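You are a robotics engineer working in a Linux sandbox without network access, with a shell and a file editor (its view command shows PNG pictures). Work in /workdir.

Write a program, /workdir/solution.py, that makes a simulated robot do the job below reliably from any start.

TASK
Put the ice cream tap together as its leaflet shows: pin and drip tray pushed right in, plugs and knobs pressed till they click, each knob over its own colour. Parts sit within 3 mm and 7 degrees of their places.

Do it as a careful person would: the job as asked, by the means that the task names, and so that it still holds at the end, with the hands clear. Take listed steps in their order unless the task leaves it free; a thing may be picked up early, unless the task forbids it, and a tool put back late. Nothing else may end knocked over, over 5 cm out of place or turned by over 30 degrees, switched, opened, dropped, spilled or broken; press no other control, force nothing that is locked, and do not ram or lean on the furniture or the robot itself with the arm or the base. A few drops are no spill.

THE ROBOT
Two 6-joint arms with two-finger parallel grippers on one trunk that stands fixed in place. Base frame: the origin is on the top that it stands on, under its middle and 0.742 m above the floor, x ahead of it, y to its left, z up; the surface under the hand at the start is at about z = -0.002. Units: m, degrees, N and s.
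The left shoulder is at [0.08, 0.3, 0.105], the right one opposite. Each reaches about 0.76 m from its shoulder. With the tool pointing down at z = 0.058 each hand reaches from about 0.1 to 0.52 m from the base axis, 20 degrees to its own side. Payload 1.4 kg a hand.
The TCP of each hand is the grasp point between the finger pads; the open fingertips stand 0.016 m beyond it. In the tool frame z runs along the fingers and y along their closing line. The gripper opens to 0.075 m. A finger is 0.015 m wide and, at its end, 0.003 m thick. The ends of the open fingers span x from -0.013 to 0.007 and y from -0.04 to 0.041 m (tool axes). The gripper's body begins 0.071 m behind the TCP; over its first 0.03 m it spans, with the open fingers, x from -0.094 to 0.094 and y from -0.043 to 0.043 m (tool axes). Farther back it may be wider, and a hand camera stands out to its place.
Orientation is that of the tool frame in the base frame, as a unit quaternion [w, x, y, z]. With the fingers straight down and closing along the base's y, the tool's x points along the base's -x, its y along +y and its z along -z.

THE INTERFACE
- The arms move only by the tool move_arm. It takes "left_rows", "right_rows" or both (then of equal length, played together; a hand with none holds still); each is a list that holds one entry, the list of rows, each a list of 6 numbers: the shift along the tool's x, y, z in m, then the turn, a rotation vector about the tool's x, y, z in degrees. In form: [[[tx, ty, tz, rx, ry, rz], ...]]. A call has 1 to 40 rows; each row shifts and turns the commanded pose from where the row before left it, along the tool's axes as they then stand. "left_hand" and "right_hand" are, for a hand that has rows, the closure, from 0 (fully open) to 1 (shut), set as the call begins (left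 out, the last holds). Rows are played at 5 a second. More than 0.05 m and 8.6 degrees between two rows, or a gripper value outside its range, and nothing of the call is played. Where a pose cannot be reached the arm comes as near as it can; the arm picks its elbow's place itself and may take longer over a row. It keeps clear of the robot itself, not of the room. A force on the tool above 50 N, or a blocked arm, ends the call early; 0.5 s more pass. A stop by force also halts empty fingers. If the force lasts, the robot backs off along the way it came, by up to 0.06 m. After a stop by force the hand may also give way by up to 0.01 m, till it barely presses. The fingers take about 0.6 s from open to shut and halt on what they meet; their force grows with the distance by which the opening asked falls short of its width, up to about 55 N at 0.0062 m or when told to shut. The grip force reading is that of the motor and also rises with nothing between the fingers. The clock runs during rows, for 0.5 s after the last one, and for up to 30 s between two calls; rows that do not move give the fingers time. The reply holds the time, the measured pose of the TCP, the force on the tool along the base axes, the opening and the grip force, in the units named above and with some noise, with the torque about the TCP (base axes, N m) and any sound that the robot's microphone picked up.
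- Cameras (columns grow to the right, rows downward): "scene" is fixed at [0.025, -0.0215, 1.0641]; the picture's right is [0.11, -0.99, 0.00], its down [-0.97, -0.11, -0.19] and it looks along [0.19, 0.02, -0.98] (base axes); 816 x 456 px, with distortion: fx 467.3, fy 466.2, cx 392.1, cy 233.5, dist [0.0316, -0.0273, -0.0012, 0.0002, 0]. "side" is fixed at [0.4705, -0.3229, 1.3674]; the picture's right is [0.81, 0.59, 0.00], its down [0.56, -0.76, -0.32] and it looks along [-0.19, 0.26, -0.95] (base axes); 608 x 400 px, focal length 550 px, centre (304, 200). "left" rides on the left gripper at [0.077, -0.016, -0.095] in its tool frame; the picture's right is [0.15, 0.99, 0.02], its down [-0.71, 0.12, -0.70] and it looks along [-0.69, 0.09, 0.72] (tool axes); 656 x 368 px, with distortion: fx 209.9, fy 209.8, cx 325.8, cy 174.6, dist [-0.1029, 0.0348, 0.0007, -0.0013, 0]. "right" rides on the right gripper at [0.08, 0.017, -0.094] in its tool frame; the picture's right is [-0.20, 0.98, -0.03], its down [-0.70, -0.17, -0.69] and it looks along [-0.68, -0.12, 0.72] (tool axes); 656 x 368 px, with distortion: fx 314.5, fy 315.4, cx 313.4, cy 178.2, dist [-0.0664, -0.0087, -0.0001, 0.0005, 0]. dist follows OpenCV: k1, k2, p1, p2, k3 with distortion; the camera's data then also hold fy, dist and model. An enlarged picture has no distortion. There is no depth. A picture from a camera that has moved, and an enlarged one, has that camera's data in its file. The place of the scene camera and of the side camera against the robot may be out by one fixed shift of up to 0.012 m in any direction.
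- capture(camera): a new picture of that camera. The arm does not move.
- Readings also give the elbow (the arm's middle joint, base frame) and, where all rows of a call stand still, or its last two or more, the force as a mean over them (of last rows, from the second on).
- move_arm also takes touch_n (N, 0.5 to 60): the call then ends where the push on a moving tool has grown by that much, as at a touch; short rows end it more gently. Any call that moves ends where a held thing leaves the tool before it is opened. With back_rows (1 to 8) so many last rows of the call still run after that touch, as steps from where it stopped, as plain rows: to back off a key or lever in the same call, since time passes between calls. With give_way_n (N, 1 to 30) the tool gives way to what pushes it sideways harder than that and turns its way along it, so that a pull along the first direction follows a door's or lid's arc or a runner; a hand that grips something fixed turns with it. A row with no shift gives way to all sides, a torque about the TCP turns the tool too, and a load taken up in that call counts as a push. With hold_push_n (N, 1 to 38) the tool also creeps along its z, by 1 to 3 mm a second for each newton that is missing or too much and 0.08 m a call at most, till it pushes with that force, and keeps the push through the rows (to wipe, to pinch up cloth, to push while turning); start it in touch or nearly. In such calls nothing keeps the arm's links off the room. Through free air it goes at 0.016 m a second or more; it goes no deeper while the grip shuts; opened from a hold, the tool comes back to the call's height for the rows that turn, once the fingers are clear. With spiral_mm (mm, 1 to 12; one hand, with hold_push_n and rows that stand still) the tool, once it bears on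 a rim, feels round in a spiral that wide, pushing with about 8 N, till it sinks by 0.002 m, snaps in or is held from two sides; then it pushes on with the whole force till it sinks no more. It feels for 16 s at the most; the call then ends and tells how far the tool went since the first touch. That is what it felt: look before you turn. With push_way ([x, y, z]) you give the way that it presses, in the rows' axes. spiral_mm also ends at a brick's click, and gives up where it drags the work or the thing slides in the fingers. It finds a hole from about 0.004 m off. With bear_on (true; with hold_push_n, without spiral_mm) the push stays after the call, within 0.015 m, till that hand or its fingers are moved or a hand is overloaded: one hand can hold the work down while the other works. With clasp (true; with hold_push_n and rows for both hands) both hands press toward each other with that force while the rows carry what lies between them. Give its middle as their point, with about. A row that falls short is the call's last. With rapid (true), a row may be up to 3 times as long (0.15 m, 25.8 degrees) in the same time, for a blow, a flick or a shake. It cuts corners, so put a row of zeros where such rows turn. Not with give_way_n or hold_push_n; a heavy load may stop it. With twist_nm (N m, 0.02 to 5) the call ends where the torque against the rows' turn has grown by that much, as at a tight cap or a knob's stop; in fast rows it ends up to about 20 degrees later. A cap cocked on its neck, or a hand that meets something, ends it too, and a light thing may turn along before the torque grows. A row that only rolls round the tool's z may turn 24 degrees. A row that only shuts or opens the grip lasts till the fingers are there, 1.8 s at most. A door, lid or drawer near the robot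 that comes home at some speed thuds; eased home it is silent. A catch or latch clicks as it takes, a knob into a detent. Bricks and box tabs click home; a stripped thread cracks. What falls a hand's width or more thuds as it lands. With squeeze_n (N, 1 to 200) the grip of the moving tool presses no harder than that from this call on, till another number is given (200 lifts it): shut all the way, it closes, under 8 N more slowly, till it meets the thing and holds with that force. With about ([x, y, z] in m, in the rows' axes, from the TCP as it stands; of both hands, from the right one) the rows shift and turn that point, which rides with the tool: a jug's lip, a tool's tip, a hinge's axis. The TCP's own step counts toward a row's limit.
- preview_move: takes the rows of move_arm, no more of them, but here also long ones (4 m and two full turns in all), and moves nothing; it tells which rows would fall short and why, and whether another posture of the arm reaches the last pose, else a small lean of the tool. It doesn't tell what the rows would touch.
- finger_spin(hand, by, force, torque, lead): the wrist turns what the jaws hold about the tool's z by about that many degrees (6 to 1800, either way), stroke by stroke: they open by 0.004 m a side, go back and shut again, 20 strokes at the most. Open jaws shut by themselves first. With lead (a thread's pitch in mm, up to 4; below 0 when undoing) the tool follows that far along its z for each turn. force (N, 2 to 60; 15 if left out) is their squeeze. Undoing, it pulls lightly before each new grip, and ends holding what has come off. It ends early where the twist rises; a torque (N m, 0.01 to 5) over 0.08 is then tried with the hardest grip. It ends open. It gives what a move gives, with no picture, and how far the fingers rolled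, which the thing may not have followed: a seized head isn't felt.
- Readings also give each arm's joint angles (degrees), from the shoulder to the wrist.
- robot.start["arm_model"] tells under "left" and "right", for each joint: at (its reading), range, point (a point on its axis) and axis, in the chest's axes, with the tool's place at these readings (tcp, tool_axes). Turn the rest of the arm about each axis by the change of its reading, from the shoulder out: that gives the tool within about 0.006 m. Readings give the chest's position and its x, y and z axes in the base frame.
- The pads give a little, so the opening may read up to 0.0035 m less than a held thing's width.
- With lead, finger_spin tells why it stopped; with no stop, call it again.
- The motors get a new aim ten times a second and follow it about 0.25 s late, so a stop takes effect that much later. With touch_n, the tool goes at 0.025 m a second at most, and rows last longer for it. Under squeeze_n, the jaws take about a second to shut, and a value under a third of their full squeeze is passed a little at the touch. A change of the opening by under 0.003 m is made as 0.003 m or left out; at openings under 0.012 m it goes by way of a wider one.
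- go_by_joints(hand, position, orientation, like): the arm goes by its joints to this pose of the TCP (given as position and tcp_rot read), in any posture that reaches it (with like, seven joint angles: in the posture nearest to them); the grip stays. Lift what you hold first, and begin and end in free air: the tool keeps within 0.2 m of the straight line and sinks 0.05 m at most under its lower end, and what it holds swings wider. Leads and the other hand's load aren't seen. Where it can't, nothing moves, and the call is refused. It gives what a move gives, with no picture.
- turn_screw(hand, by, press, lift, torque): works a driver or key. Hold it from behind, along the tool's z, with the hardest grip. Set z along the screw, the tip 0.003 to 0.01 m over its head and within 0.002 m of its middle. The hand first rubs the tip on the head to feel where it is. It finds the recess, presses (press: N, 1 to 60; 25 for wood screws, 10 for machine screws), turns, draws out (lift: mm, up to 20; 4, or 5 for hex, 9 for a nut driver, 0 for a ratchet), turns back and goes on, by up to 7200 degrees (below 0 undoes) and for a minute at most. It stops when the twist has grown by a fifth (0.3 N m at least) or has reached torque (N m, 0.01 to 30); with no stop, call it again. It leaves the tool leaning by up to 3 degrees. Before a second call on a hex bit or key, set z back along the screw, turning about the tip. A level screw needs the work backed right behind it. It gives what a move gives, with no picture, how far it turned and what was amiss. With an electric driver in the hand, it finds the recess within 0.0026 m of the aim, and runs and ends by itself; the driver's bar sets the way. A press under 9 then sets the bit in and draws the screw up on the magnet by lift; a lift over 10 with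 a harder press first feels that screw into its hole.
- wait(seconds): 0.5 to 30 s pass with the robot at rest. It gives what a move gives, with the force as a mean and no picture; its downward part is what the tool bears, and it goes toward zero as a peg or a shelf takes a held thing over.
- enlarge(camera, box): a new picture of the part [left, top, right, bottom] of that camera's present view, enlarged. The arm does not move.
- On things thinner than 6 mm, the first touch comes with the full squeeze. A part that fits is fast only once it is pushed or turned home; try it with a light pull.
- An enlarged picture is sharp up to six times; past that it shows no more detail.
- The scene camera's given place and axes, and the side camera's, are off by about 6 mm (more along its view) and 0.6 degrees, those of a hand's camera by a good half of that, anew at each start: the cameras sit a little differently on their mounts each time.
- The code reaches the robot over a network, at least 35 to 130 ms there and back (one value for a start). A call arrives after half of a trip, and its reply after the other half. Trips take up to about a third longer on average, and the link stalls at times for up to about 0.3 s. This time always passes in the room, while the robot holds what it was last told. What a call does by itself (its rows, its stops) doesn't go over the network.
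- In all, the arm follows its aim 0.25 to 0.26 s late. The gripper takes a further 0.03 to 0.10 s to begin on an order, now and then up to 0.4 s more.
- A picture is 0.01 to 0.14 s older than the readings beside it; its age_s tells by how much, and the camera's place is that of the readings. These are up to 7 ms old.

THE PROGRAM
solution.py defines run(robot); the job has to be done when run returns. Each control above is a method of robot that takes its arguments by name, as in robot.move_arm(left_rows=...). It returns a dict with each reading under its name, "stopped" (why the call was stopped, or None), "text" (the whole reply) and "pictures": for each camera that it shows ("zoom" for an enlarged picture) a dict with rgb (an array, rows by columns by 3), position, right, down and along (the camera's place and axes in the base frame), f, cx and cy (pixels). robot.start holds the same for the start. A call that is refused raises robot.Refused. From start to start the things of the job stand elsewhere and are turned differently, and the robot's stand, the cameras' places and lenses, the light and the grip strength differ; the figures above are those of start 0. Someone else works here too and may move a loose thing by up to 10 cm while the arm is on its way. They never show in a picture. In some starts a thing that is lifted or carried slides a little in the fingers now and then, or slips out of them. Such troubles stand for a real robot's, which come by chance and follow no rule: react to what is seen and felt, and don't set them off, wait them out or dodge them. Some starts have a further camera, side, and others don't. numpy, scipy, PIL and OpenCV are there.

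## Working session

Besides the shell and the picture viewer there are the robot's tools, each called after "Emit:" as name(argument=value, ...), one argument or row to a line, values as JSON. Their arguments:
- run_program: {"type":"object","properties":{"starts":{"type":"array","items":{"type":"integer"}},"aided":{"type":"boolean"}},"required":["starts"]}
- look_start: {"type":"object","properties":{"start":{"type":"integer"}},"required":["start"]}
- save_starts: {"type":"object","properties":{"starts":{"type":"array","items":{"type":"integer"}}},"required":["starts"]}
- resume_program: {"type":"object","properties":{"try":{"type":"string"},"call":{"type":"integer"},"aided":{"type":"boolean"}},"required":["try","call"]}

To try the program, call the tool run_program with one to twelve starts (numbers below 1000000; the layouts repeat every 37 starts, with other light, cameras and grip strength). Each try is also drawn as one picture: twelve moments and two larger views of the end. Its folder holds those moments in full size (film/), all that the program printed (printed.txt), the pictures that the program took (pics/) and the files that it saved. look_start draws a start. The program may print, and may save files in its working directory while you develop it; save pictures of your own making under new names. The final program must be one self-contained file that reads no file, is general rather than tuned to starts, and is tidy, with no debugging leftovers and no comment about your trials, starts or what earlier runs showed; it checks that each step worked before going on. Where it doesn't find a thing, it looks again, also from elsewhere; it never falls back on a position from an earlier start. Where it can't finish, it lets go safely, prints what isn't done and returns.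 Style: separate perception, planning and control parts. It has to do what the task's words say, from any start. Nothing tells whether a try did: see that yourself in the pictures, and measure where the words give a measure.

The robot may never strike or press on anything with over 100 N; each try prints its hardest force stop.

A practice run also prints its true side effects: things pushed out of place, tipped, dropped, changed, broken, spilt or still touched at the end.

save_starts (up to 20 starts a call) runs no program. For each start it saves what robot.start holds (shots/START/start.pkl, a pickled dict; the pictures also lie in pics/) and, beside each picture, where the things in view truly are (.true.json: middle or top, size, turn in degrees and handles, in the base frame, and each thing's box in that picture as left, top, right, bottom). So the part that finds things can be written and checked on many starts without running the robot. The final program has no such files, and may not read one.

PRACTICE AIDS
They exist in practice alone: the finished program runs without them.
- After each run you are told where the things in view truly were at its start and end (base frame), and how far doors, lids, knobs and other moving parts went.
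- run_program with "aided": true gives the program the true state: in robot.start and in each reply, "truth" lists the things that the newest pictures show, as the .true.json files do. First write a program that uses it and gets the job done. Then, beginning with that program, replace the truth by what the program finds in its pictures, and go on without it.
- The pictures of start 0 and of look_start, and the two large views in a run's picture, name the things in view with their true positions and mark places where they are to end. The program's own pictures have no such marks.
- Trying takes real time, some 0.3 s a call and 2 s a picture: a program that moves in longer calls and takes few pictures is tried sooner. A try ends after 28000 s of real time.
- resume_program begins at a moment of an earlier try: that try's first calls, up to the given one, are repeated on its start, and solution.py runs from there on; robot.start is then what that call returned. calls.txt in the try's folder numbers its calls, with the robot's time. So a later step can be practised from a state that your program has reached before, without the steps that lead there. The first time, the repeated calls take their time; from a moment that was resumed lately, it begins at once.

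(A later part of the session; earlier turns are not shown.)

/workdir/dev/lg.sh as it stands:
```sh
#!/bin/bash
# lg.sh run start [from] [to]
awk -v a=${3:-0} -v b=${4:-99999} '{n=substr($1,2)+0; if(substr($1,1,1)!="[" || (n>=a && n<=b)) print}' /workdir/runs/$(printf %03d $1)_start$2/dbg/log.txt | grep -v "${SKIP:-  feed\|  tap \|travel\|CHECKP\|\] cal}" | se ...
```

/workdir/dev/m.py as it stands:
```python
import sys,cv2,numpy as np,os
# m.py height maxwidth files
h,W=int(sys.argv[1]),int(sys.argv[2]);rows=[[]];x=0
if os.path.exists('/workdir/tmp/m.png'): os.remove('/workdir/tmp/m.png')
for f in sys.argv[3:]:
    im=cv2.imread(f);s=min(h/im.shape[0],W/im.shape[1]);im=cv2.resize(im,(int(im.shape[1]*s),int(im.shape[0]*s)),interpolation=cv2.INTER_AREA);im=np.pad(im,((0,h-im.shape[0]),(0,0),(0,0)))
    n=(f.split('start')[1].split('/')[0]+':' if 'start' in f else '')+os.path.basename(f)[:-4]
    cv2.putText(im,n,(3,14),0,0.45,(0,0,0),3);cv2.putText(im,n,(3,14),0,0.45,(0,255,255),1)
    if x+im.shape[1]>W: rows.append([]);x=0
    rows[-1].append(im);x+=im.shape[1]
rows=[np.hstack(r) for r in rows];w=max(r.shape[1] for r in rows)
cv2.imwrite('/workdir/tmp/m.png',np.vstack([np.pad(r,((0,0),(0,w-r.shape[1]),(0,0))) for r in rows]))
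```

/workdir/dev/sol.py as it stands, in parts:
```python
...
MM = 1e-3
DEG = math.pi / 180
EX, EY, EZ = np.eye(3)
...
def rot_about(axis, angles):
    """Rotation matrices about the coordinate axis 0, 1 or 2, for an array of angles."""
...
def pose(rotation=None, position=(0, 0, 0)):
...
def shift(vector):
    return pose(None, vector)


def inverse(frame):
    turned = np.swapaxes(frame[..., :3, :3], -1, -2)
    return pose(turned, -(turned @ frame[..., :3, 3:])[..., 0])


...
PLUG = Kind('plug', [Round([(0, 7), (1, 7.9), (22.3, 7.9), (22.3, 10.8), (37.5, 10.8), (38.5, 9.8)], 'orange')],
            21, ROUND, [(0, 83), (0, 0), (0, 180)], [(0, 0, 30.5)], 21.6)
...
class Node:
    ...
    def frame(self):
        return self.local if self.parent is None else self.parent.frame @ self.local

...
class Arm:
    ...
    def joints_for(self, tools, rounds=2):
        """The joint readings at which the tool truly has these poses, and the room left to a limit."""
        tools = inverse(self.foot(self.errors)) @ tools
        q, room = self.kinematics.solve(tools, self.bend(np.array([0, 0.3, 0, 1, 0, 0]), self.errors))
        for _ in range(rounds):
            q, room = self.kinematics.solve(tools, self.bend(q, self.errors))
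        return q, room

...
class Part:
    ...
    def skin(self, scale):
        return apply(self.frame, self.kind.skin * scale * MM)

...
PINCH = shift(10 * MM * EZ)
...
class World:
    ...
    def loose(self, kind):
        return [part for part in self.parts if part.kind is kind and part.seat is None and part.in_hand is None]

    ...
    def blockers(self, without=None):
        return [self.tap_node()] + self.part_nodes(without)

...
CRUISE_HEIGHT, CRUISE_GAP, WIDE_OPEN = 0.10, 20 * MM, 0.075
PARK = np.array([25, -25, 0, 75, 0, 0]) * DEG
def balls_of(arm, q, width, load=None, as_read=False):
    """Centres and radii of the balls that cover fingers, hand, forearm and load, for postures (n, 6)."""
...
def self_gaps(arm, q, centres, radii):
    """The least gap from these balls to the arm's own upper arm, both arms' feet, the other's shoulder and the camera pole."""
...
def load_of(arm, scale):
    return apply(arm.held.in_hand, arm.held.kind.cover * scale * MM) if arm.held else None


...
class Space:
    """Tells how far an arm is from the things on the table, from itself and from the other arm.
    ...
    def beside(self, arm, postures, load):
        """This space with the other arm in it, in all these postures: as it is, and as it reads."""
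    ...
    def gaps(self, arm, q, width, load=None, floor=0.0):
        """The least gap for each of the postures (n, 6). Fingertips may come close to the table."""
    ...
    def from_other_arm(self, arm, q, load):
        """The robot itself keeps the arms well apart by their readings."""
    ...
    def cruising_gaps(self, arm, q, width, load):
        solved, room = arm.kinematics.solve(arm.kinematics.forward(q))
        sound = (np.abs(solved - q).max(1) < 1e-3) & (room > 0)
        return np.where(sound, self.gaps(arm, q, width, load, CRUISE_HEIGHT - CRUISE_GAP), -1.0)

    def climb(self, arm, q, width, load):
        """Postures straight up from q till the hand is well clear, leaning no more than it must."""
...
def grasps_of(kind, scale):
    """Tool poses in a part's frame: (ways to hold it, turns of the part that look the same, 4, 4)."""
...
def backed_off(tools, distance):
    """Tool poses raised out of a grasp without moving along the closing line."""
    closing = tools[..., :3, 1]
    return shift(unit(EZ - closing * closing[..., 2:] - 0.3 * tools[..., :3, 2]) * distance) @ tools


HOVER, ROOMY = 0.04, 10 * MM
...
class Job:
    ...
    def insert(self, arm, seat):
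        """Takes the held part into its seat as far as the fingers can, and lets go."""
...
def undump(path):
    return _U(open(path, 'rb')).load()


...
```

View /workdir/tmp/m.png

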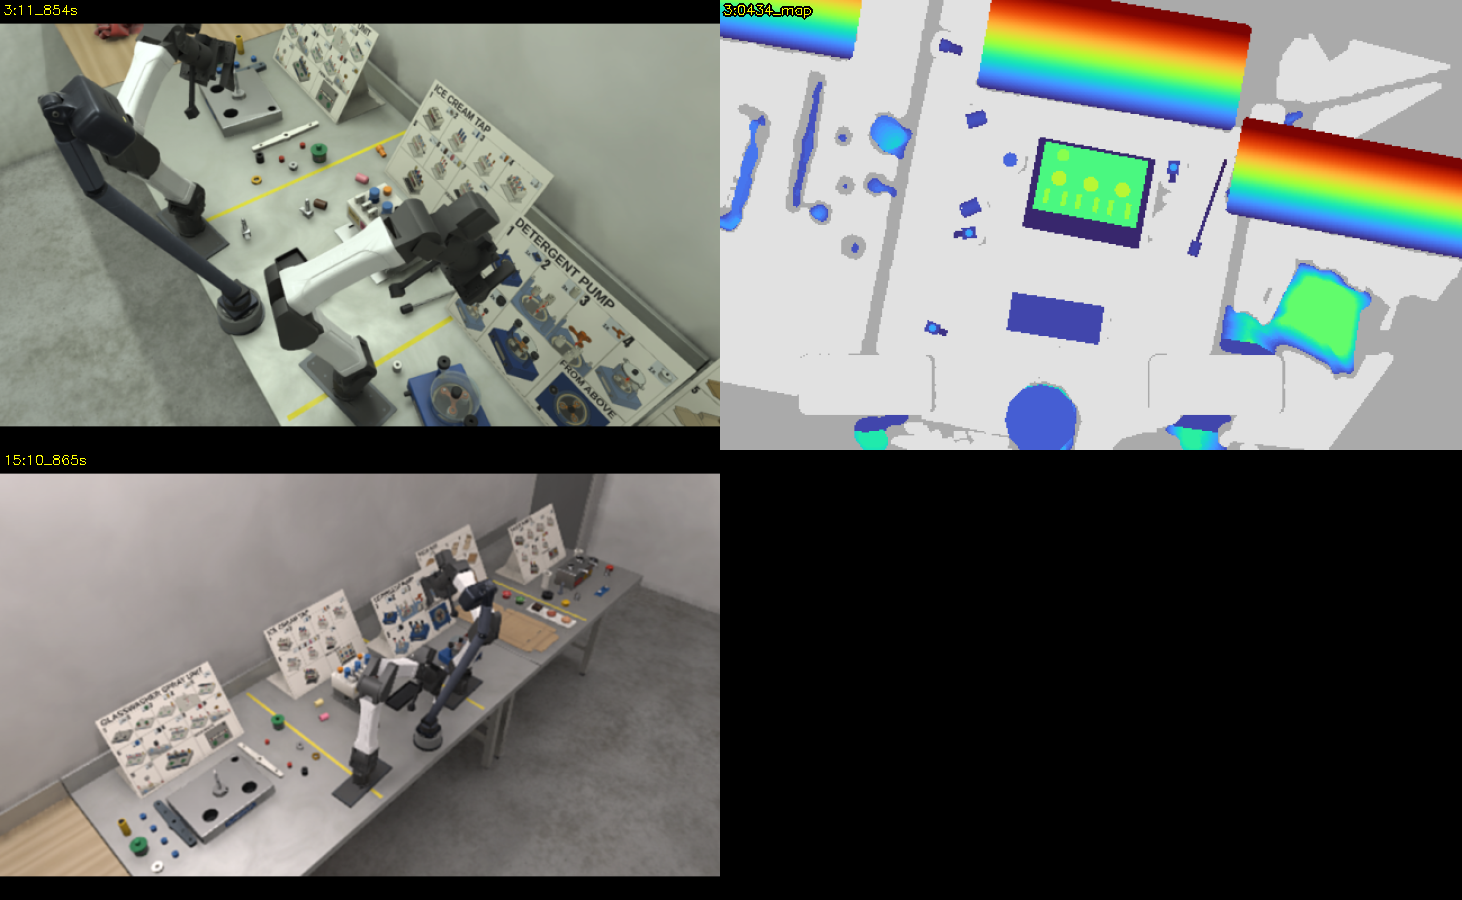

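```bash
cd /workdir && cat > /tmp/t1.py <<'E'
import sys; sys.path.insert(0,'/workdir/dev')
from sol import *
job=undump('runs/022_start3/dbg/0434_ck.pkl'); w=job.world
part=w.loose(PLUG)[0]; print(part.frame)
arm=w.arms[0]; size=w.scale*MM; kind=PLUG
length = np.ptp(kind.skin[:, 2]) * size
axes = rot_about(2, np.arange(0, 360, 10) * DEG)[:, None] @ rot_about(0, np.array([-90, 90]) * DEG)
for name,g in (('len',pose(axes.reshape(-1, 3, 3), EZ * length / 2) @ inverse(PINCH)),('std',grasps_of(kind, w.scale).reshape(-1, 4, 4))):
    tools=part.frame@g
    q,room=arm.joints_for(tools,1); q2,room2=arm.joints_for(backed_off(tools,HOVER),1)
    sp=Space(w,part)
    ok=np.flatnonzero((room>0)&(tools[:,2,2]<0.1))
    print(name,len(ok))
    for k in ok[:40]:
        wd=(length if name=='len' else kind.width*size)+0.01
        c,r=balls_of(arm,q[k][None],wd); d=sp.tree.query(c[0])[0]-r
        print(' z',tools[k,:3,2].round(2),'y',tools[k,:3,1].round(2),(q[k]/DEG).round(),round(room[k]/DEG),round(room2[k]/DEG),(sp.gaps(arm,np.array([q[k],q2[k]]),wd)/MM).round(), d.argmin(), round(d.min()/MM), round((c[0,:,2]-r-w.table).min()/MM))
print(w.overview.blockers[1].frame, w.overview.blockers[1].shapes[0].__dict__.keys())
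E
python3 /tmp/t1.py; grep -n "LEAFLET" src/*.py | head -20
```

```text
[[ 0.037 -0.953  0.301  0.632]
 [ 0.116  0.304  0.946  0.135]
 [-0.993 -0.     0.121  0.001]
 [ 0.     0.     0.     1.   ]]
len 7
 z [ 0.95 -0.3   0.  ] y [0.3  0.95 0.12] [-15.  52.  24. -75.  -2.   9.] 13 17 [-10. -21.] 71 -24 -101
 z [ 0.94 -0.28 -0.17] y [0.3  0.95 0.12] [-15.  45.  22. -57.   0.  10.] 31 36 [-10. -10.] 71 -11 -79
 z [ 0.91 -0.25 -0.34] y [0.3  0.95 0.12] [-16.  41.  16. -37.   2.  10.] 35 36 [-13. -17.] 71 9 -55
 z [ 0.84 -0.2  -0.5 ] y [0.3  0.95 0.12] [-16.  41.   7. -17.   4.   9.] 31 31 [-10.   9.] 46 3 -30
 z [ 0.75 -0.16 -0.64] y [0.3  0.95 0.12] [-16.  43.  -6.   3.   5.   9.] 24 24 [-5. 10.] 49 -4 -5
 z [ 0.64 -0.11 -0.76] y [0.3  0.95 0.12] [-17.  50. -24.  24.   6.   8.] 15 14 [-3.  3.] 49 -17 -1
 z [ 0.51 -0.05 -0.86] y [0.3  0.95 0.12] [-17.  63. -54.  51.   7.   7.] 0 -5 [-10. -14.] 49 -19 -1
std 111
 z [ 0.73  0.69 -0.02] y [ 0.21 -0.19  0.96] [-32.  81. -33. -40.  77. 102.] 11 9 [-52. -44.] 71 -42 -62
 z [ 0.68  0.72 -0.14] y [ 0.44 -0.25  0.86] [-32.  78. -40.  -2.  77.  88.] 7 9 [-40. -22.] 71 -46 -65
 z [0.84 0.53 0.09] y [-0.04 -0.12  0.99] [-31.  80. -21. -69.  65. 106.] 12 10 [-32. -30.] 72 -28 -77
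 z [ 0.83  0.56 -0.07] y [ 0.21 -0.19  0.96] [-31.  72. -17. -44.  66.  99.] 19 19 [-43. -34.] 72 -48 -56
 z [ 0.77  0.59 -0.23] y [ 0.44 -0.25  0.86] [-32.  69. -23. -13.  67.  90.] 16 20 [-24. -20.] 63 -31 -54
 z [ 0.68  0.64 -0.36] y [ 0.65 -0.3   0.7 ] [-31.  73. -40.  23.  66.  82.] 7 14 [-10. -10.] 63 -33 -52
 z [0.92 0.38 0.08] y [-0.04 -0.12  0.99] [-30.  74.  -7. -72.  54. 103.] 15 7 [-20. -20.] 73 -30 -70
 z [ 0.91  0.41 -0.12] y [ 0.21 -0.19  0.96] [-30.  65.  -5. -48.  55.  98.] 20 21 [-34. -25.] 72 -27 -51
 z [ 0.84  0.45 -0.3 ] y [ 0.44 -0.25  0.86] [-31.  61. -10. -19.  56.  92.] 22 28 [-17. -12.] 59 -16 -45
 z [ 0.73  0.51 -0.46] y [ 0.65 -0.3   0.7 ] [-30.  63. -25.  13.  55.  86.] 15 20 [-16. -11.] 57 -18 -39
 z [0.98 0.21 0.06] y [-0.04 -0.12  0.99] [-28.  69.   3. -76.  42. 101.] 12 4 [-20. -17.] 63 -33 -64
 z [ 0.96  0.24 -0.16] y [ 0.21 -0.19  0.96] [-29.  60.   5. -52.  44.  97.] 21 21 [-25. -18.] 63 -33 -45
 z [ 0.88  0.3  -0.37] y [ 0.44 -0.25  0.86] [-29.  55.  -0. -24.  45.  93.] 25 26 [-20. -16.] 21 -17 -36
 z [ 0.76  0.36 -0.55] y [ 0.65 -0.3   0.7 ] [-29.  56. -15.   7.  44.  89.] 20 25 [-20.  -9.] 59 -19 -26
 z [ 0.59  0.43 -0.68] y [ 0.81 -0.32  0.5 ] [-28.  65. -40.  41.  43.  85.] 7 11 [-12. -10.] 67 -19 -16
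 z [1.   0.04 0.04] y [-0.04 -0.12  0.99] [-26.  66.  11. -79.  29. 100.] 9 1 [-20. -37.] 63 -28 -59
 z [ 0.98  0.08 -0.2 ] y [ 0.21 -0.19  0.96] [-26.  55.  13. -55.  31.  97.] 21 21 [-18. -15.] 63 -34 -39
 z [ 0.9   0.13 -0.42] y [ 0.44 -0.25  0.86] [-26.  50.   7. -26.  32.  94.] 24 24 [-16. -10.] 22 -20 -26
 z [ 0.76  0.2  -0.62] y [ 0.65 -0.3   0.7 ] [-26.  50.  -7.   4.  33.  91.] 24 27 [-14.  -2.] 21 -20 -13
 z [ 0.58  0.28 -0.77] y [ 0.81 -0.32  0.5 ] [-26.  58. -32.  36.  32.  89.] 11 14 [-10.  -6.] 59 -20 -4
 z [ 0.99 -0.13  0.02] y [-0.04 -0.12  0.99] [-22.  63.  17. -81.  16.  99.] 7 0 [-54. -53.] 63 -24 -54
 z [ 0.97 -0.09 -0.23] y [ 0.21 -0.19  0.96] [-23.  52.  19. -56.  18.  98.] 20 20 [-10. -18.] 63 -25 -34
 z [ 0.88 -0.04 -0.47] y [ 0.44 -0.25  0.86] [-23.  45.  12. -28.  20.  96.] 22 22 [-17. -20.] 60 -15 -17
 z [ 0.74  0.03 -0.67] y [ 0.65 -0.3   0.7 ] [-23.  46.  -2.   2.  20.  94.] 24 25 [-11.   5.] 22 -15 -7
 z [ 0.55  0.11 -0.83] y [ 0.81 -0.32  0.5 ] [-23.  54. -27.  34.  20.  91.] 14 17 [-10.   2.] 21 -16 -4
 z [ 0.95 -0.3   0.  ] y [-0.04 -0.12  0.99] [-18.  61.  21. -81.   2.  99.] 7 0 [-49. -47.] 67 -17 -51
 z [ 0.93 -0.26 -0.26] y [ 0.21 -0.19  0.96] [-19.  49.  22. -56.   5.  99.] 19 19 [-20. -18.] 66 -17 -29
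 z [ 0.84 -0.2  -0.5 ] y [ 0.44 -0.25  0.86] [-20.  43.  15. -28.   7.  98.] 20 20 [-15. -12.] 60 -20 -8
 z [ 0.7  -0.13 -0.7 ] y [ 0.65 -0.3   0.7 ] [-20.  43.   0.   2.   8.  96.] 22 22 [-10.  16.] 19 -6 -6
 z [ 0.51 -0.05 -0.86] y [ 0.81 -0.32  0.5 ] [-20.  51. -24.  34.   9.  94.] 15 17 [-10.  12.] 22 -15 -3
 z [ 0.89 -0.46 -0.02] y [-0.04 -0.12  0.99] [-14.  60.  22. -80. -12.  99.] 8 2 [-45. -43.] 71 -32 -49
 z [ 0.86 -0.42 -0.27] y [ 0.21 -0.19  0.96] [-15.  48.  24. -55.  -9. 100.] 18 17 [-19. -13.] 71 -22 -24
 z [ 0.78 -0.37 -0.51] y [ 0.44 -0.25  0.86] [-16.  41.  16. -26.  -7. 100.] 18 18 [-16.   3.] 60 -13 -8
 z [ 0.64 -0.29 -0.71] y [ 0.65 -0.3   0.7 ] [-16.  41.   1.   4.  -5.  99.] 19 19 [-10.  28.] 19 7 -6
 z [ 0.45 -0.21 -0.87] y [ 0.81 -0.32  0.5 ] [-17.  50. -24.  36.  -3.  97.] 15 17 [-9. 23.] 22 -5 -3
 z [ 0.79 -0.61 -0.04] y [-0.04 -0.12  0.99] [-10.  59.  21. -77. -26. 100.] 11 6 [-38. -38.] 72 -50 -47
 z [ 0.77 -0.57 -0.28] y [ 0.21 -0.19  0.96] [-11.  47.  22. -51. -23. 102.] 16 15 [-19.  -8.] 71 -50 -19
 z [ 0.69 -0.52 -0.51] y [ 0.44 -0.25  0.86] [-12.  41.  15. -22. -20. 103.] 15 14 [-15. -10.] 71 -18 -8
 z [ 0.55 -0.45 -0.7 ] y [ 0.65 -0.3   0.7 ] [-12.  42.  -1.   8. -17. 102.] 16 15 [-10.  31.] 49 19 -6
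 z [ 0.37 -0.37 -0.85] y [ 0.81 -0.32  0.5 ] [-13.  51. -27.  39. -15. 101.] 14 16 [-10.  35.] 22 5 -4
[[1. 0. 0. 0.]
 [0. 1. 0. 0.]
 [0. 0. 1. 0.]
 [0. 0. 0. 1.]] dict_keys(['corners', 'ends', 'normals', 'offsets', 'colour'])
src/f_table.py:8:LEAFLET_WIDTH, LEAFLET_HEIGHT = 0.43, 0.28
src/f_table.py:76:        run = np.sort(run[np.argsort(np.abs((run - 300) * 0.005 - tap[:3, 3] @ along))[:int(LEAFLET_WIDTH / 0.005)]])
src/f_table.py:82:            ends[far] += (2 * far - 1) * max(LEAFLET_WIDTH - np.ptp(ends), 0)
src/f_table.py:84:                                    for z in (0, LEAFLET_HEIGHT)]))
src/f_table.py:173:            heights[tuple(cells.T)] = 0.02 + LEAFLET_HEIGHT * (place_of(cells, 0) - board[0, 0]) @ rise / (rise @ rise)
src/h_planning.py:84:        return np.clip(2.2 * (x - np.where(np.abs(y) < 0.13, 0.09, -0.04)), 0, LEAFLET_HEIGHT).T * (x.T < 0.26)
```

```bash
cd /workdir && cat src/f_table.py
```

```text
from e_calibration import *

# ======================================================================================
# Perception: a map of the table, and the parts on it
# ======================================================================================

CELL, MAP_CORNER, MAP_SHAPE = 2.5 * MM, np.array([-0.2, -0.9]), (420, 720)
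LEAFLET_WIDTH, LEAFLET_HEIGHT = 0.43, 0.28


def cell_of(points):
    cells = np.clip(np.round((points[..., :2] - MAP_CORNER) / CELL).astype(int), 0, np.array(MAP_SHAPE) - 1)
    return cells[..., 0], cells[..., 1]


def place_of(cells, height):
    flat = MAP_CORNER + CELL * np.asarray(cells, float)
    return np.concatenate([flat, np.full(flat.shape[:-1] + (1,), height)], -1)


def disc(radius):
    steps = np.arange(-int(radius), int(radius) + 1)
    return (np.hypot(steps[:, None], steps) <= radius).astype(np.uint8)


def footprint(points, margin=0.0):
    mask = np.zeros(MAP_SHAPE, np.uint8)
    hull = cv2.convexHull(np.round((points[:, 1::-1] - MAP_CORNER[::-1]) / CELL * 16).astype(np.int32))
    cv2.fillConvexPoly(mask, hull, 1, shift=4)
    return cv2.dilate(mask, disc(margin / CELL)) > 0


def from_above(view, image, height):
    """An image with the view's outline, laid on the map at that height."""
    back, zoom = inverse(view.camera.frame), np.array(image.shape[1::-1]) / view.size
    lens = np.diag([*(view.focal * zoom), 1])
    lens[:2, 2] = (view.centre + 0.5) * zoom - 0.5
    plane = np.column_stack([back[:3, 1] * CELL, back[:3, 0] * CELL, apply(back, [*MAP_CORNER, height])])
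    return cv2.warpPerspective(image, lens @ plane, MAP_SHAPE[::-1], flags=cv2.WARP_INVERSE_MAP | cv2.INTER_NEAREST)


class Part:
    """A part of the tap: on the table, in a hand or in its seat."""

    def __init__(self, kind, frame, support=1.0, evidence=0.0):
        self.kind, self.frame, self.support, self.evidence = kind, frame, support, evidence
        self.seat, self.in_hand = None, None

    def node(self, scale, spread=None):
        return Node(self.frame, spread, self.kind.shapes, scale, traced=spread is not None)

    def skin(self, scale):
        return apply(self.frame, self.kind.skin * scale * MM)

    def middle(self, scale):
        return apply(self.frame, self.kind.middle * scale * MM)


def find_boards(points, table, tap):
    """The boards (leaflets) that lean back and face about as the tap does: the lower and upper corners of each."""
    boards = []
    headings, slopes = np.meshgrid(heading(tap[:3, 0]) + np.arange(-15, 16, 1.0) * DEG, np.arange(56, 76, 2.5) * DEG)
    normals = (ring(headings) - EZ / np.tan(slopes)[..., None]).reshape(-1, 3)
    points = points - table * EZ
    for _ in range(7):
        high = points[points[:, 2] > 0.02]
        votes = np.array([np.bincount(np.clip(high @ n / 0.004, 0, 249).astype(int), minlength=250) for n in normals])
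        votes[:, [0, -1]] = 0
        best, offset = np.unravel_index(ndimage.uniform_filter1d(votes * 1.0, 3).argmax(), votes.shape)
        back, slope, offset = level(headings.flat[best]), math.tan(slopes.flat[best]), (offset + 0.5) * 0.004
        along, behind = np.cross(EZ, back), points @ normals[best] - offset
        strips = np.round(points @ along / 0.005).astype(int) + 300
        counts = np.bincount(strips[(np.abs(behind) < 0.008) & (points[:, 2] > 0.035)], minlength=600)
        runs, _ = ndimage.label(ndimage.binary_closing(ndimage.binary_opening(counts >= 5, [1] * 2), [1] * 10))
        run = np.flatnonzero(runs == np.bincount(runs, counts * (runs > 0)).argmax())
        run = np.sort(run[np.argsort(np.abs((run - 300) * 0.005 - tap[:3, 3] @ along))[:int(LEAFLET_WIDTH / 0.005)]])
        within = (strips >= run[0] - 3) & (strips <= run[-1] + 3)
        on_it = points[within & (np.abs(behind) < 0.008), 2]
        if runs.any() and (on_it > 0.06).sum() > 60 and ((on_it > 0.02) & (on_it < 0.06)).sum() > 60 and len(run) > 24:
            ends = (run[[0, -1]] + [-301, -299]) * 0.005
            far = int(ends.sum() > 0)
            ends[far] += (2 * far - 1) * max(LEAFLET_WIDTH - np.ptp(ends), 0)
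            boards.append(np.array([[back * (offset + z / slope) + along * end + EZ * (table + z) for end in ends]
                                    for z in (0, LEAFLET_HEIGHT)]))
            points = points[~within | (behind < -0.02)]
        else:
            points = points[~within | (np.abs(behind) > 0.008)]
    return boards


class Overview:
    """What a set of views says about each place on the table."""

    def __init__(self, views, tap, table):
        self.views, self.table, self.blockers = views, table, [tap]
        self.small = [cv2.resize(view.rgb, None, fx=0.5, fy=0.5, interpolation=cv2.INTER_AREA) for view in views]
        self.clear = [self.unblocked(view, small) for view, small in zip(views, self.small)]
        self.agreement, self.surface = self.sweep()
        cells = np.argwhere((self.agreement > 0.22) & ~footprint(apply(tap.frame, skin_of(tap.shapes) * MM), 0.03))
        cloud = place_of(cells, table) + EZ * self.surface[tuple(cells.T)][:, None]
        self.boards = find_boards(cloud, table, tap.frame)
        for board in self.boards:
            face = np.vstack([board[0], board[1, ::-1]]) / MM
            self.blockers.append(Node(np.eye(4), shapes=[Prism(face, face - 5 * EZ, None)], traced=False))
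        self.clear = [self.unblocked(view, small) for view, small in zip(views, self.small)]
        self.plain = [self.plain_grey(small) * clear for small, clear in zip(self.small, self.clear)]
        self.seen, votes = self.count(self.clear, 0), self.count(self.plain, 0)
        bare = ndimage.binary_opening((votes >= 1) & (votes >= 0.26 * self.seen), disc(1.5))
        labels, _ = ndimage.label(bare)
        self.bare = bare & (np.bincount(labels.ravel())[labels] * CELL ** 2 > 0.07 ** 2)

    def unblocked(self, view, small):
        coarse = np.moveaxis(np.mgrid[2:view.size[1]:4, 2:view.size[0]:4], 0, -1)[..., ::-1]
        rays = view.rays(coarse).reshape(-1, 3)
        clear = np.isinf(first_hit(view.gripper + self.blockers, view.camera.frame[:3, 3], rays)) & (rays[:, 2] < -0.3)
        return cv2.erode(cv2.resize(clear.reshape(coarse.shape[:2]).astype(np.uint8), small.shape[1::-1]), disc(3.2))

    @staticmethod
    def plain_grey(small):
        smooth, grey = cv2.GaussianBlur(small, (0, 0), 0.6), small.mean(2)
        slope = np.hypot(*(cv2.Sobel(np.log(smooth + 20), -1, k, 1 - k) for k in (0, 1))).max(2) / 8
        plain = (slope < 0.028) & (np.linalg.norm(tint_of(smooth), axis=2) < 0.15) & (grey > 0.4 * np.percentile(grey, 70))
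        return cv2.morphologyEx(plain.astype(np.uint8), cv2.MORPH_OPEN, disc(3.2))

    def count(self, images, height):
        return sum(from_above(view, image, self.table + height) for view, image in zip(self.views, images))

    def sweep(self):
        """For each place, how well the views' fine detail agrees at the best height, and that height."""
        details = []
        for small, clear in zip(self.small, self.clear):
            logs = np.log(small + 30)
            detail = cv2.GaussianBlur(logs, (0, 0), 0.7) - cv2.GaussianBlur(logs, (0, 0), 2.25)
            detail /= np.sqrt(cv2.GaussianBlur((detail ** 2).sum(2), (0, 0), 2.5) + 0.03 ** 2)[..., None]
            details.append(np.dstack([detail * clear[..., None], clear]).astype(np.float32))
        best, surface = np.zeros((2,) + MAP_SHAPE, np.float32)
        for height in np.arange(0, 0.22, 0.004):
            total, squares = np.zeros((2,) + MAP_SHAPE + (4,), np.float32)
            for view, detail in zip(self.views, details):
                laid = from_above(view, detail, self.table + height)
                total += laid
                cv2.accumulateSquare(laid, squares)
            pairs = total * total - squares
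            score = cv2.blur(cv2.transform(pairs, np.float32([[1, 1, 1, 0]])) / (pairs[..., 3] + 6), (7, 7))
            surface[score > best] = height
            best = np.maximum(best, score)
        return best, surface

    def hull(self, tables):
        """For each place, the height of the lowest line of sight over it to one of these pixels."""
        heights = np.full(MAP_SHAPE, 0.12, np.float32)
        for height in np.arange(0.115, 0, -0.005):
            heights[self.count(tables, height) >= 1] = height
        return heights

    def heights(self, explained):
        """How high the things may be that are not explained: each no higher than the lowest line of
        sight over it to bare table. Shadows and tape hide no more table than they cover, and are left
        out. Also gives the places that are not bare."""
        onto_bare = [self.bare[cell_of(view.on_level(np.moveaxis(np.indices(clear.shape), 0, -1)[..., ::-1] * 2 + 0.5,
                                                     self.table))] * clear for view, clear in zip(self.views, self.clear)]
        heights = self.hull([cv2.dilate(plain * bare, disc(1)) for plain, bare in zip(self.plain, onto_bare)])
        clutter = ndimage.binary_opening(~self.bare & ~explained & (self.seen >= 2), disc(2.3))
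        breadth = cv2.dilate(ndimage.distance_transform_edt(clutter).astype(np.float32) * CELL, disc(10))
        relief = cv2.dilate(cv2.blur((heights - self.hull(onto_bare)) * clutter, (5, 5)), disc(10))
        self.relief = relief  # DEV
        heights = np.minimum(heights, 3.5 * breadth - 0.015) * ((relief > 0.007) | (breadth > 0.028))
        heights = np.maximum(heights, self.surface * (self.agreement > 0.4))
        heights = cv2.medianBlur((heights * clutter * (heights > 0.021)).astype(np.float32), 5)
        for board in self.boards:
            cells = np.argwhere(footprint(board.reshape(4, 3), 5 * MM))
            rise = (board[1, 0] - board[0, 0]) * [1, 1, 0]
            heights[tuple(cells.T)] = 0.02 + LEAFLET_HEIGHT * (place_of(cells, 0) - board[0, 0]) @ rise / (rise @ rise)
        return heights, ~(self.bare | explained)

    @staticmethod
    def glitter(small):
        logs = np.log(small.mean(2) + 20)
        detail = cv2.blur(np.abs(logs - cv2.GaussianBlur(logs, (0, 0), 2)), (5, 5))
        return ramp(detail, 0.015, 0.06) * ramp(np.linalg.norm(tint_of(small), axis=2), 0.3, 0.15)

    def share(self, test, heights):
        """The share of views in which each place passes a test, at each of these heights."""
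        images = [(test(small) * clear).astype(np.float32) for small, clear in zip(self.small, self.clear)]
        return np.array([self.count(images, z) / (self.count(self.clear, z) + 0.7) for z in heights])

    def leads(self, kind, taken):
        """Places outside those taken where a part of this kind may lie, the likeliest first."""
        if kind.colour in TINTS:
            share = self.share(lambda small: likeness(small, kind.colour), [0.012])[0]
        elif kind.colour == 'black':
            share = self.share(lambda small: ramp(small.max(2) / np.percentile(small, 70), 0.6, 0.4), [0.01])[0]
        else:
            shares = self.share(self.glitter, [0.008, 0.02, 0.035, 0.05])
            share = shares.min(0) + 0.3 * shares[:2].min(0)
        share = (share * ~taken).astype(np.float32)
        inner, outer = {TRAY: (20, 70), LEVER: (3, 20)}.get(kind, (5, 25))
        peak = cv2.GaussianBlur(share, (0, 0), inner * MM / CELL) - cv2.GaussianBlur(share, (0, 0), outer * MM / CELL)
        near_bare = ndimage.distance_transform_edt(~self.bare) * CELL < outer * MM + 0.015
        cells = np.argwhere((peak == cv2.dilate(peak, disc(7))) & (peak > 0.12) & near_bare & ~taken)
        return place_of(cells[np.argsort(-peak[tuple(cells.T)])], self.table)


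def resting_spread(frame, slide, turn, sink=1.0 * MM, tilt=0.5 * DEG):
    """The spread of a part that may slide and turn on the table."""
    return np.kron(np.eye(2), frame[:3, :3].T) @ np.diag([slide, slide, sink, tilt, tilt, turn])


def open_views(views, point, radius, blockers):
    """The views that show most of a ball, the sharpest first."""
    points, rated = point + np.vstack([ring(np.arange(8) * math.pi / 4), 0 * EZ]) * radius, []
    for view in views:
        eye = view.camera.frame[:3, 3]
        shown = view.shows(view.project(points)) & (first_hit(view.gripper + blockers, eye, points - eye) > 1)
        if shown.mean() > 0.6:
            rated.append((shown.mean() ** 3 * view.focal / norm(point - eye), view))
    return [view for _, view in sorted(rated, key=lambda pair: -pair[0])]


def match_part(kind, views, place, radius, scale, blockers, rests):
    """The part of this kind that best explains the views near a place on the table."""
    middle = kind.resting(0, place, 0, scale) @ shift(kind.middle * scale * MM)
    radius += 0.025 * (kind is TRAY) + 0.015 * (kind is LEVER and len(rests) > 1)
    reach = 10 * MM if kind is TRAY else 3 * MM
    matchers = [Matcher(view, middle[:3, 3], radius, 1.3 * kind.radius * MM, 1.2 * MM) for view in views]
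    guesses = []
    for rest in rests:
        for yaw in kind.yaws(rest, min(15 * DEG, 6 / kind.radius)):
            node = Node(kind.resting(rest, place, yaw, scale), shapes=kind.shapes, scale=scale)
            found = [matcher.best(node, blockers) for matcher in matchers]
            guesses.append((sum(score for score, _ in found), node.frame, found))
    parts = []
    for _, frame, found in sorted(guesses, key=lambda guess: -guess[0])[:4]:
        centre = apply(frame, kind.middle * scale * MM)
        view, (_, move) = max(zip(views, found), key=lambda pair: pair[1][0])
        frame = shift(view.on_level(view.project(centre + move), centre[2]) - centre) @ frame
        parts.append(refine_part(Part(kind, frame), views, scale, blockers, reach))
    best = max(parts, key=lambda part: part.evidence)
    twin = refine_part(Part(kind, best.frame @ kind.twin(scale)), views, scale, blockers, reach)
    match_part.all = parts, twin  # DEV
    return twin if twin.evidence > best.evidence + 20 * len(views) * (kind is VALVE and best.frame[2, 2] > 0.5) else best


def refine_part(part, views, scale, blockers, reach):
    node = part.node(scale, resting_spread(part.frame, 10 * MM, 20 * DEG))
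    for view in views:
        view.anchor(0.8 * MM if len(views) > 1 else 0.0)
    fit(views, [node] + blockers, reach, 0.4 * MM)
    for view in views:
        view.anchor()
    return Part(part.kind, node.frame, node.support, node.evidence)


def find_parts(overview, kind, wanted, scale, taken, rests):
    """Parts of a kind outside the places that are taken, the surest first."""
    found, tried = [], taken.copy()
    for place in overview.leads(kind, taken)[:wanted + 17]:
        views = open_views(overview.views, place + 0.012 * EZ, min(kind.radius, 40) * MM, overview.blockers)[:3]
        if len(views) >= 2 and not tried[cell_of(place)]:
            part = match_part(kind, views, place, (12 + 0.15 * kind.radius) * MM, scale, overview.blockers, rests)
            if part.support > 0.3 and tried[cell_of(apply(part.frame, kind.cover * scale * MM))].mean() < 0.2:
                found.append(part)
                tried |= footprint(part.skin(scale), 4 * MM)
        if sum(part.support > 0.5 for part in found) >= wanted:
            break
    return sorted(found, key=lambda part: -part.support)
```

```bash
cd /workdir && cat > /tmp/t2.py <<'E'
import sys; sys.path.insert(0,'/workdir/dev')
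from sol import *
w,a,k=undump('runs/022_start15/dbg/0529_watch_held.pkl')
arm=w.arms[0]; o=w.arms[1]; print((arm.q/DEG).round(),(o.q/DEG).round())
load=load_of(arm,w.scale)
for oq in (o.q,PARK*o.mirror,(PARK+40*DEG*np.eye(6)[0])*o.mirror):
    sp=Space(w).beside(o,[oq],None)
    sp.closeness = max(0.01 - sp.from_other_arm(arm, arm.q[None], load)[0], 0.0); print('close',sp.closeness)
    up=sp.climb(arm,arm.q,arm.width,load)
    print(len(up),(sp.cruising_gaps(arm,up,arm.width,load)/MM).round(),(sp.gaps(arm,up,arm.width,load)/MM).round(),(sp.from_other_arm(arm,up,load)/MM).round())
    tool=arm.tool; path=arm.joints_for(shift(np.outer(np.arange(0,.25,.015),EZ))@tool)[0]
    print((sp.cruising_gaps(arm,path,arm.width,load)/MM).round(),(sp.gaps(arm,path,arm.width,load)/MM).round(),(sp.from_other_arm(arm,path,load)/MM).round(), (self_gaps(arm,path,*balls_of(arm,path,WIDE_OPEN,as_read=True))/MM).round(),sep='\n')
E
python3 /tmp/t2.py;  SKIP='  tap \|feed' dev/lg.sh 22 15 514 520
```

```text
[-84.  12.  19.  13. -10.   8.] [-25. -25.   1.  74.   1.  -0.]
close 0.0
16 [-42. -27. -12.   3.   5.   6.   4.   3.   4.   5.   4.   5.   8.  10.  10.  10.] [10. 10.  8.  5.  5.  6.  4.  3.  4.  5.  4.  5.  8. 10. 10. 10.] [10. 10.  8.  5.  5.  6.  4.  3.  4.  5.  4.  5.  8. 12. 13. 16.]
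[  -42.   -27.   -12.     3.     5.     6.     4.     3.     4.     5.     4.     5.     8.    10.    10.    10. -1000.]
[10. 10.  8.  5.  5.  6.  4.  3.  4.  5.  4.  5.  8. 10. 10. 10. 11.]
[10. 10.  8.  5.  5.  6.  4.  3.  4.  5.  4.  5.  8. 12. 13. 16. 21.]
[15. 16. 16. 16. 16. 17. 18. 21. 25. 28. 28. 29. 29. 30. 33. 38. 43.]
close 0.0
16 [-42. -27. -12.   3.   6.   7.   4.   4.   5.   5.   4.   5.   8.  10.  10.  10.] [10. 10.  8.  6.  6.  7.  4.  4.  5.  5.  4.  5.  8. 10. 10. 10.] [10. 10.  8.  6.  6.  7.  4.  4.  5.  5.  4.  5.  8. 12. 14. 17.]
[  -42.   -27.   -12.     3.     6.     7.     4.     4.     5.     5.     4.     5.     8.    10.    10.    10. -1000.]
[10. 10.  8.  6.  6.  7.  4.  4.  5.  5.  4.  5.  8. 10. 10. 10. 11.]
[10. 10.  8.  6.  6.  7.  4.  4.  5.  5.  4.  5.  8. 12. 14. 17. 22.]
[15. 16. 16. 16. 16. 17. 18. 21. 25. 28. 28. 29. 29. 30. 33. 38. 43.]
close 0.01800162406644805
4 [-42. -27. -12.  -5.] [10.  3. -2. -5.] [10.  3. -2. -5.]
[  -42.   -27.   -12.    -5.    -9.   -16.   -20.   -21.   -28.   -33.   -35.   -34.   -29.   -23.   -19.   -17. -1000.]
[ 10.   3.  -2.  -5.  -9. -16. -20. -21. -28. -33. -35. -34. -29. -23. -19. -17. -17.]
[ 10.   3.  -2.  -5.  -9. -16. -20. -21. -28. -33. -35. -34. -29. -23. -19. -17. -17.]
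[15. 16. 16. 16. 16. 17. 18. 21. 25. 28. 28. 29. 29. 30. 33. 38. 43.]
[514 850s] seated 0.61 107 [0.107 0.098 0.168]
[514 850s] CHECKPOINT real 1267 cpu 213 pics 127
[514 850s] transfer lever [-33. 0. 114.6] left 2.1 lean 45 None
[515 856s] travel right [0, 1, 0] [-25. -25. 0. 75. -0. -0.] lack [0.2 0.4 -0.7 1. -0.7 0.3]
[518 862s] travel left [3, 1, 2] [-83. 8. 24. 12. -11. 10.] lack [-0. 1.4 0.3 -0.3 0. -0. ]
[519 862s] recognise lever 0.54 1.0 [0.088 -0.169 0.004] (0.54, ([1.9, -0.6, 0.3, 0.1, 0.1, 0.7]))
```

```bash
cd /workdir && dev/lg.sh 22 14 235 266; echo; dev/lg.sh 22 14 385 425; echo;  SKIP='  tap \|travel' dev/lg.sh 22 14 845 902
```

```text
[236 378s] settled 3.3
[238 378s] held 0.4 59 [0.3 -0.1 -0.6 0. 1.5 -0. ] [13. 10. 13. -9. -24. -25. -32.]
[238 378s] offset [25.871 4.694 2.267]
[240 382s] settled 0.4
[242 382s] held 0.39 51 [-0. 0.2 0.3 0. -0. 0.1] [13. 8. 7. -24. -18. -16. -17.]
[242 382s] offset [26.748 0.511 0.206]
[256 409s] held 0.41 60 [-0. -0. -0.1 0. -0.5 -0. ] [19. 15. 17. -32. -19. -25. -20.]
[256 409s] offset [27.849 0.306 0.625]
[259 412s] held 0.4 61 [0.4 -0. -0.3 0. -0.5 -0.1] [14. 5. 9. -35. -24. -13. -30.]
[259 412s] offset [28.674 0.895 1.091]
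[261 416s] settled 0.7
[263 416s] held 0.4 57 [0.5 0. -0.5 -0.2 -6. 0.9] [7. 11. 16. -21. -19. -41. -42.]
[263 416s] offset [27.252 3.045 6.112]
[264 418s] SETBACK the left arm cannot reach there

[385 667s] seated 0.65 46 [1.119 0.673 0.345]
[392 674s] press 6.0 [-5.6 -1.6 0.7] [-1.1 -0. -5.8] [-0. -0.1 -0.2]
[393 676s] press 12.0 [-5.5 -1.7 6.8] [-2. -0.6 -7.6] [-0. 0.5 -0.2]
[394 677s] !! move_arm {'heard': 'snap'}
[394 677s] press 18.0 [-2.6 -0.9 13.9] [-2.3 -0.4 -9.9] [-0. 0.9 -0.2]
[399 681s] seated 0.63 44 [-0.328 0.684 0.213]
[399 681s] transfer plug [40. 55. 92.3] left 4.5 lean -50 None
[402 689s] recognise plug 0.72 0.1 [0.28 0.025 0.007] (0.72, ([0. , 2.3, -1.1, 0.3, 0. , -0. ]))
[408 697s] picked plug miss 0.8 width 19.7
[411 699s] held 0.66 46 [-2.6 0.1 2.2 -0.1 12.8 -0.1] [13. 20. 32. -15. -25. -22. -31.]
[411 699s] SETBACK the plug cannot be seated as it is held
[416 710s] held 0.62 46 [-0.1 -0. 0. 0. 0.4 0. ] [29. 30.]

[845 1357s] seated 0.56 64 [-0.252 0.08 0.236]
[845 1357s] CHECKPOINT real 1792 cpu 310 pics 210
[845 1357s] transfer cocoa knob [-33. -55. 170.8] right 3.6 lean -50 None
[850 1372s] recognise cocoa knob 0.63 -0.0 [0.443 0.107 0.01 ] (0.56, ([-1.2, 1.5, 1.5, 0.4, 0. , 0. ]))
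[854 1377s] feed 12.0 reached 8.6 push 2.3 behind 6.9 [-0.2 -0.2 0.1 -0.1 -0.2 0.3]
[855 1378s] feed 24.0 reached 23.7 push 2.1 behind 12.5 [0.8 -0.2 -0.5 -0.3 -0.2 0.2]
[856 1379s] feed 34.0 reached 38.5 push 0.8 behind 7.0 [1.8 -0.1 -1.1 0.2 0.4 -0.3]
[857 1380s] feed 40.0 reached 40.7 push 0.6 behind -0.5 [1.5 -0.4 -0.9 -0. 0.2 -0.2]
[861 1385s] picked cocoa knob miss 1.7 width 22.4
[864 1387s] held 0.69 82 [-3. -0.2 3.9 -0.1 8.2 -0.1] [44. 45. 45. 53. -11. -18. -30.]
[870 1402s] twin cocoa knob 29 5
[870 1402s] held 0.54 55 [0.2 -0. -0.7 0.1 0.5 0.1] [17. 29. 20. 12. -8. -21. -20.]
[870 1402s] offset [23.085 3.485 0.631]
[873 1406s] settled 0.4
[875 1406s] held 0.57 52 [0.2 0.1 -0.1 -0. 0.1 -0. ] [32. 22. 23. -15. -31. -17. -16.]
[875 1406s] offset [13.317 0.535 0.444]
[876 1409s] feed 1.9 reached 2.7 push 2.0 behind 1.4 [-0.1 0.3 -0.1 0.2 -0.1 -0.1]
[877 1410s] feed 3.9 reached 4.9 push 0.8 behind -0.1 [-0.1 -0.9 -0.1 -0.1 0. -0.2]
[879 1417s] feed 5.8 reached 3.9 push 0.3 behind -2.8 STIR [-1.1 2.6 -1. 0.4 0.1 0.3]
[881 1423s] feed 8.2 reached 4.5 push 1.5 behind -2.6 STIR [0.9 -4.2 0.8 0.7 0.3 0.6]
[883 1429s] feed 10.1 reached 6.5 push 0.8 behind -3.0 STIR [-3.2 1.9 -2.7 0.2 -0.5 -0.4]
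[884 1430s] feed 10.1 reached 8.8 push 1.9 behind -2.3 [-2. 2.6 -1.7 -0. -0.5 -0.7]
[887 1431s] held 0.48 52 [-0.1 -0.1 0. -0. 0.3 -0.1] [14. 21. 15. -1. -21. -14. -19.]
[887 1431s] offset [2.656 5.849 0.703]
[889 1436s] !! move_arm {'heard': 'thud'}
[894 1439s] seated 0.0 63 [2.942 6.258 0.686]
[894 1439s] CHECKPOINT real 1893 cpu 319 pics 220
[901 1457s] seated 0.02 100 [2.959 6.26 0.686]
[901 1457s] SETBACK the cocoa knob is not seen in its seat
```

```bash
cd /workdir && SKIP='  tap ' dev/lg.sh 22 14 215 266;  SKIP='  tap \|feed' dev/lg.sh 22 14 864 871; python3 dev/m.py 290 1500 runs/022_start14/dbg/{0242,0256,0875,0887}_held.jpg
```

```text
[215 345s] feed 40.0 reached 40.1 push 1.2 behind -0.3 [0.3 -0.8 0. -0.1 -0.1 0.2]
[216 347s] picked plug miss 0.9 width 20.1
[219 350s] held 0.64 81 [0. 0.1 -0.1 -0. 0.4 0.2] [43. 44.]
[221 355s] travel right [2, 1, 0] [-25. -25. 0. 75. -0. -0.] lack [-0.6 -0.2 0.5 0.6 0.1 -0.3]
[224 363s] travel left [5, 4, 2] [-36. 57. -47. 18. -74. 30.] lack [0.1 0.5 -2.4 1.9 0. 0.4]
[225 368s] travel right [0, 1, 0] [-9. -40. 58. 6. 36. 63.] lack [-0.2 -0.2 0.7 -0.5 0.9 0.2]
[227 368s] twin plug 16 -21
[227 368s] held 0.4 50 [1. -0.4 -0.2 -0. -1.2 0.1] [16. 16. 7. -11. -20. -38. -27.]
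[227 368s] offset [30.309 7.49 1.413]
[229 372s] settled 0.4
[231 372s] held 0.44 46 [0.3 -0.2 -0.2 0. -0.2 0. ] [16. 16. 2. -8. -21. -17. -31.]
[231 372s] offset [25.736 1.818 0.513]
[236 378s] settled 3.3
[238 378s] held 0.4 59 [0.3 -0.1 -0.6 0. 1.5 -0. ] [13. 10. 13. -9. -24. -25. -32.]
[238 378s] offset [25.871 4.694 2.267]
[240 382s] settled 0.4
[242 382s] held 0.39 51 [-0. 0.2 0.3 0. -0. 0.1] [13. 8. 7. -24. -18. -16. -17.]
[242 382s] offset [26.748 0.511 0.206]
[243 385s] feed 1.9 reached 0.3 push 0.3 behind -0.0 [-0. -0.2 0. 0.1 -0.2 -0. ]
[244 386s] feed 3.9 reached 3.2 push -1.2 behind 1.9 [0.2 -1.1 -1.3 -0. 0.3 -0.3]
[246 392s] feed 5.8 reached 0.4 push -0.2 behind 8.4 STIR [-0.1 -0.7 0.9 0.2 -0.7 1.5]
[247 393s] feed 8.2 reached 6.8 push -0.6 behind 5.2 [0.1 -1. -0.5 0.4 0. -0.7]
[249 400s] feed 11.1 reached -2.1 push -1.7 behind 6.0 STIR [-0.1 -1. 0.5 -0.2 -0.4 1.9]
[250 401s] feed 14.4 reached 3.4 push -1.6 behind 6.3 [0.1 0.1 -0.7 -0.1 0.3 -0.2]
[252 407s] feed 18.6 reached -2.9 push -1.7 behind 4.6 STIR [0. -1.3 -0.2 -0.1 -0.5 1.3]
[253 408s] feed 18.6 reached -0.0 push -1.5 behind 3.4 [0.1 -0.1 -0.5 0.1 0. -0.3]
[256 409s] held 0.41 60 [-0. -0. -0.1 0. -0.5 -0. ] [19. 15. 17. -32. -19. -25. -20.]
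[256 409s] offset [27.849 0.306 0.625]
[259 412s] held 0.4 61 [0.4 -0. -0.3 0. -0.5 -0.1] [14. 5. 9. -35. -24. -13. -30.]
[259 412s] offset [28.674 0.895 1.091]
[261 416s] settled 0.7
[263 416s] held 0.4 57 [0.5 0. -0.5 -0.2 -6. 0.9] [7. 11. 16. -21. -19. -41. -42.]
[263 416s] offset [27.252 3.045 6.112]
[264 418s] SETBACK the left arm cannot reach there
[864 1387s] held 0.69 82 [-3. -0.2 3.9 -0.1 8.2 -0.1] [44. 45. 45. 53. -11. -18. -30.]
[867 1397s] travel right [5, 1, 1] [45. -1. 12. 68. -42. -100.] lack [-0.1 0.3 -0.2 -0.6 0. 0.1]
[868 1402s] travel left [0, 1, 0] [-23. 24. -23. 55. -63. -21.] lack [-0.1 -0. 0.8 -1.4 -0.6 -0.5]
[870 1402s] twin cocoa knob 29 5
[870 1402s] held 0.54 55 [0.2 -0. -0.7 0.1 0.5 0.1] [17. 29. 20. 12. -8. -21. -20.]
[870 1402s] offset [23.085 3.485 0.631]
```

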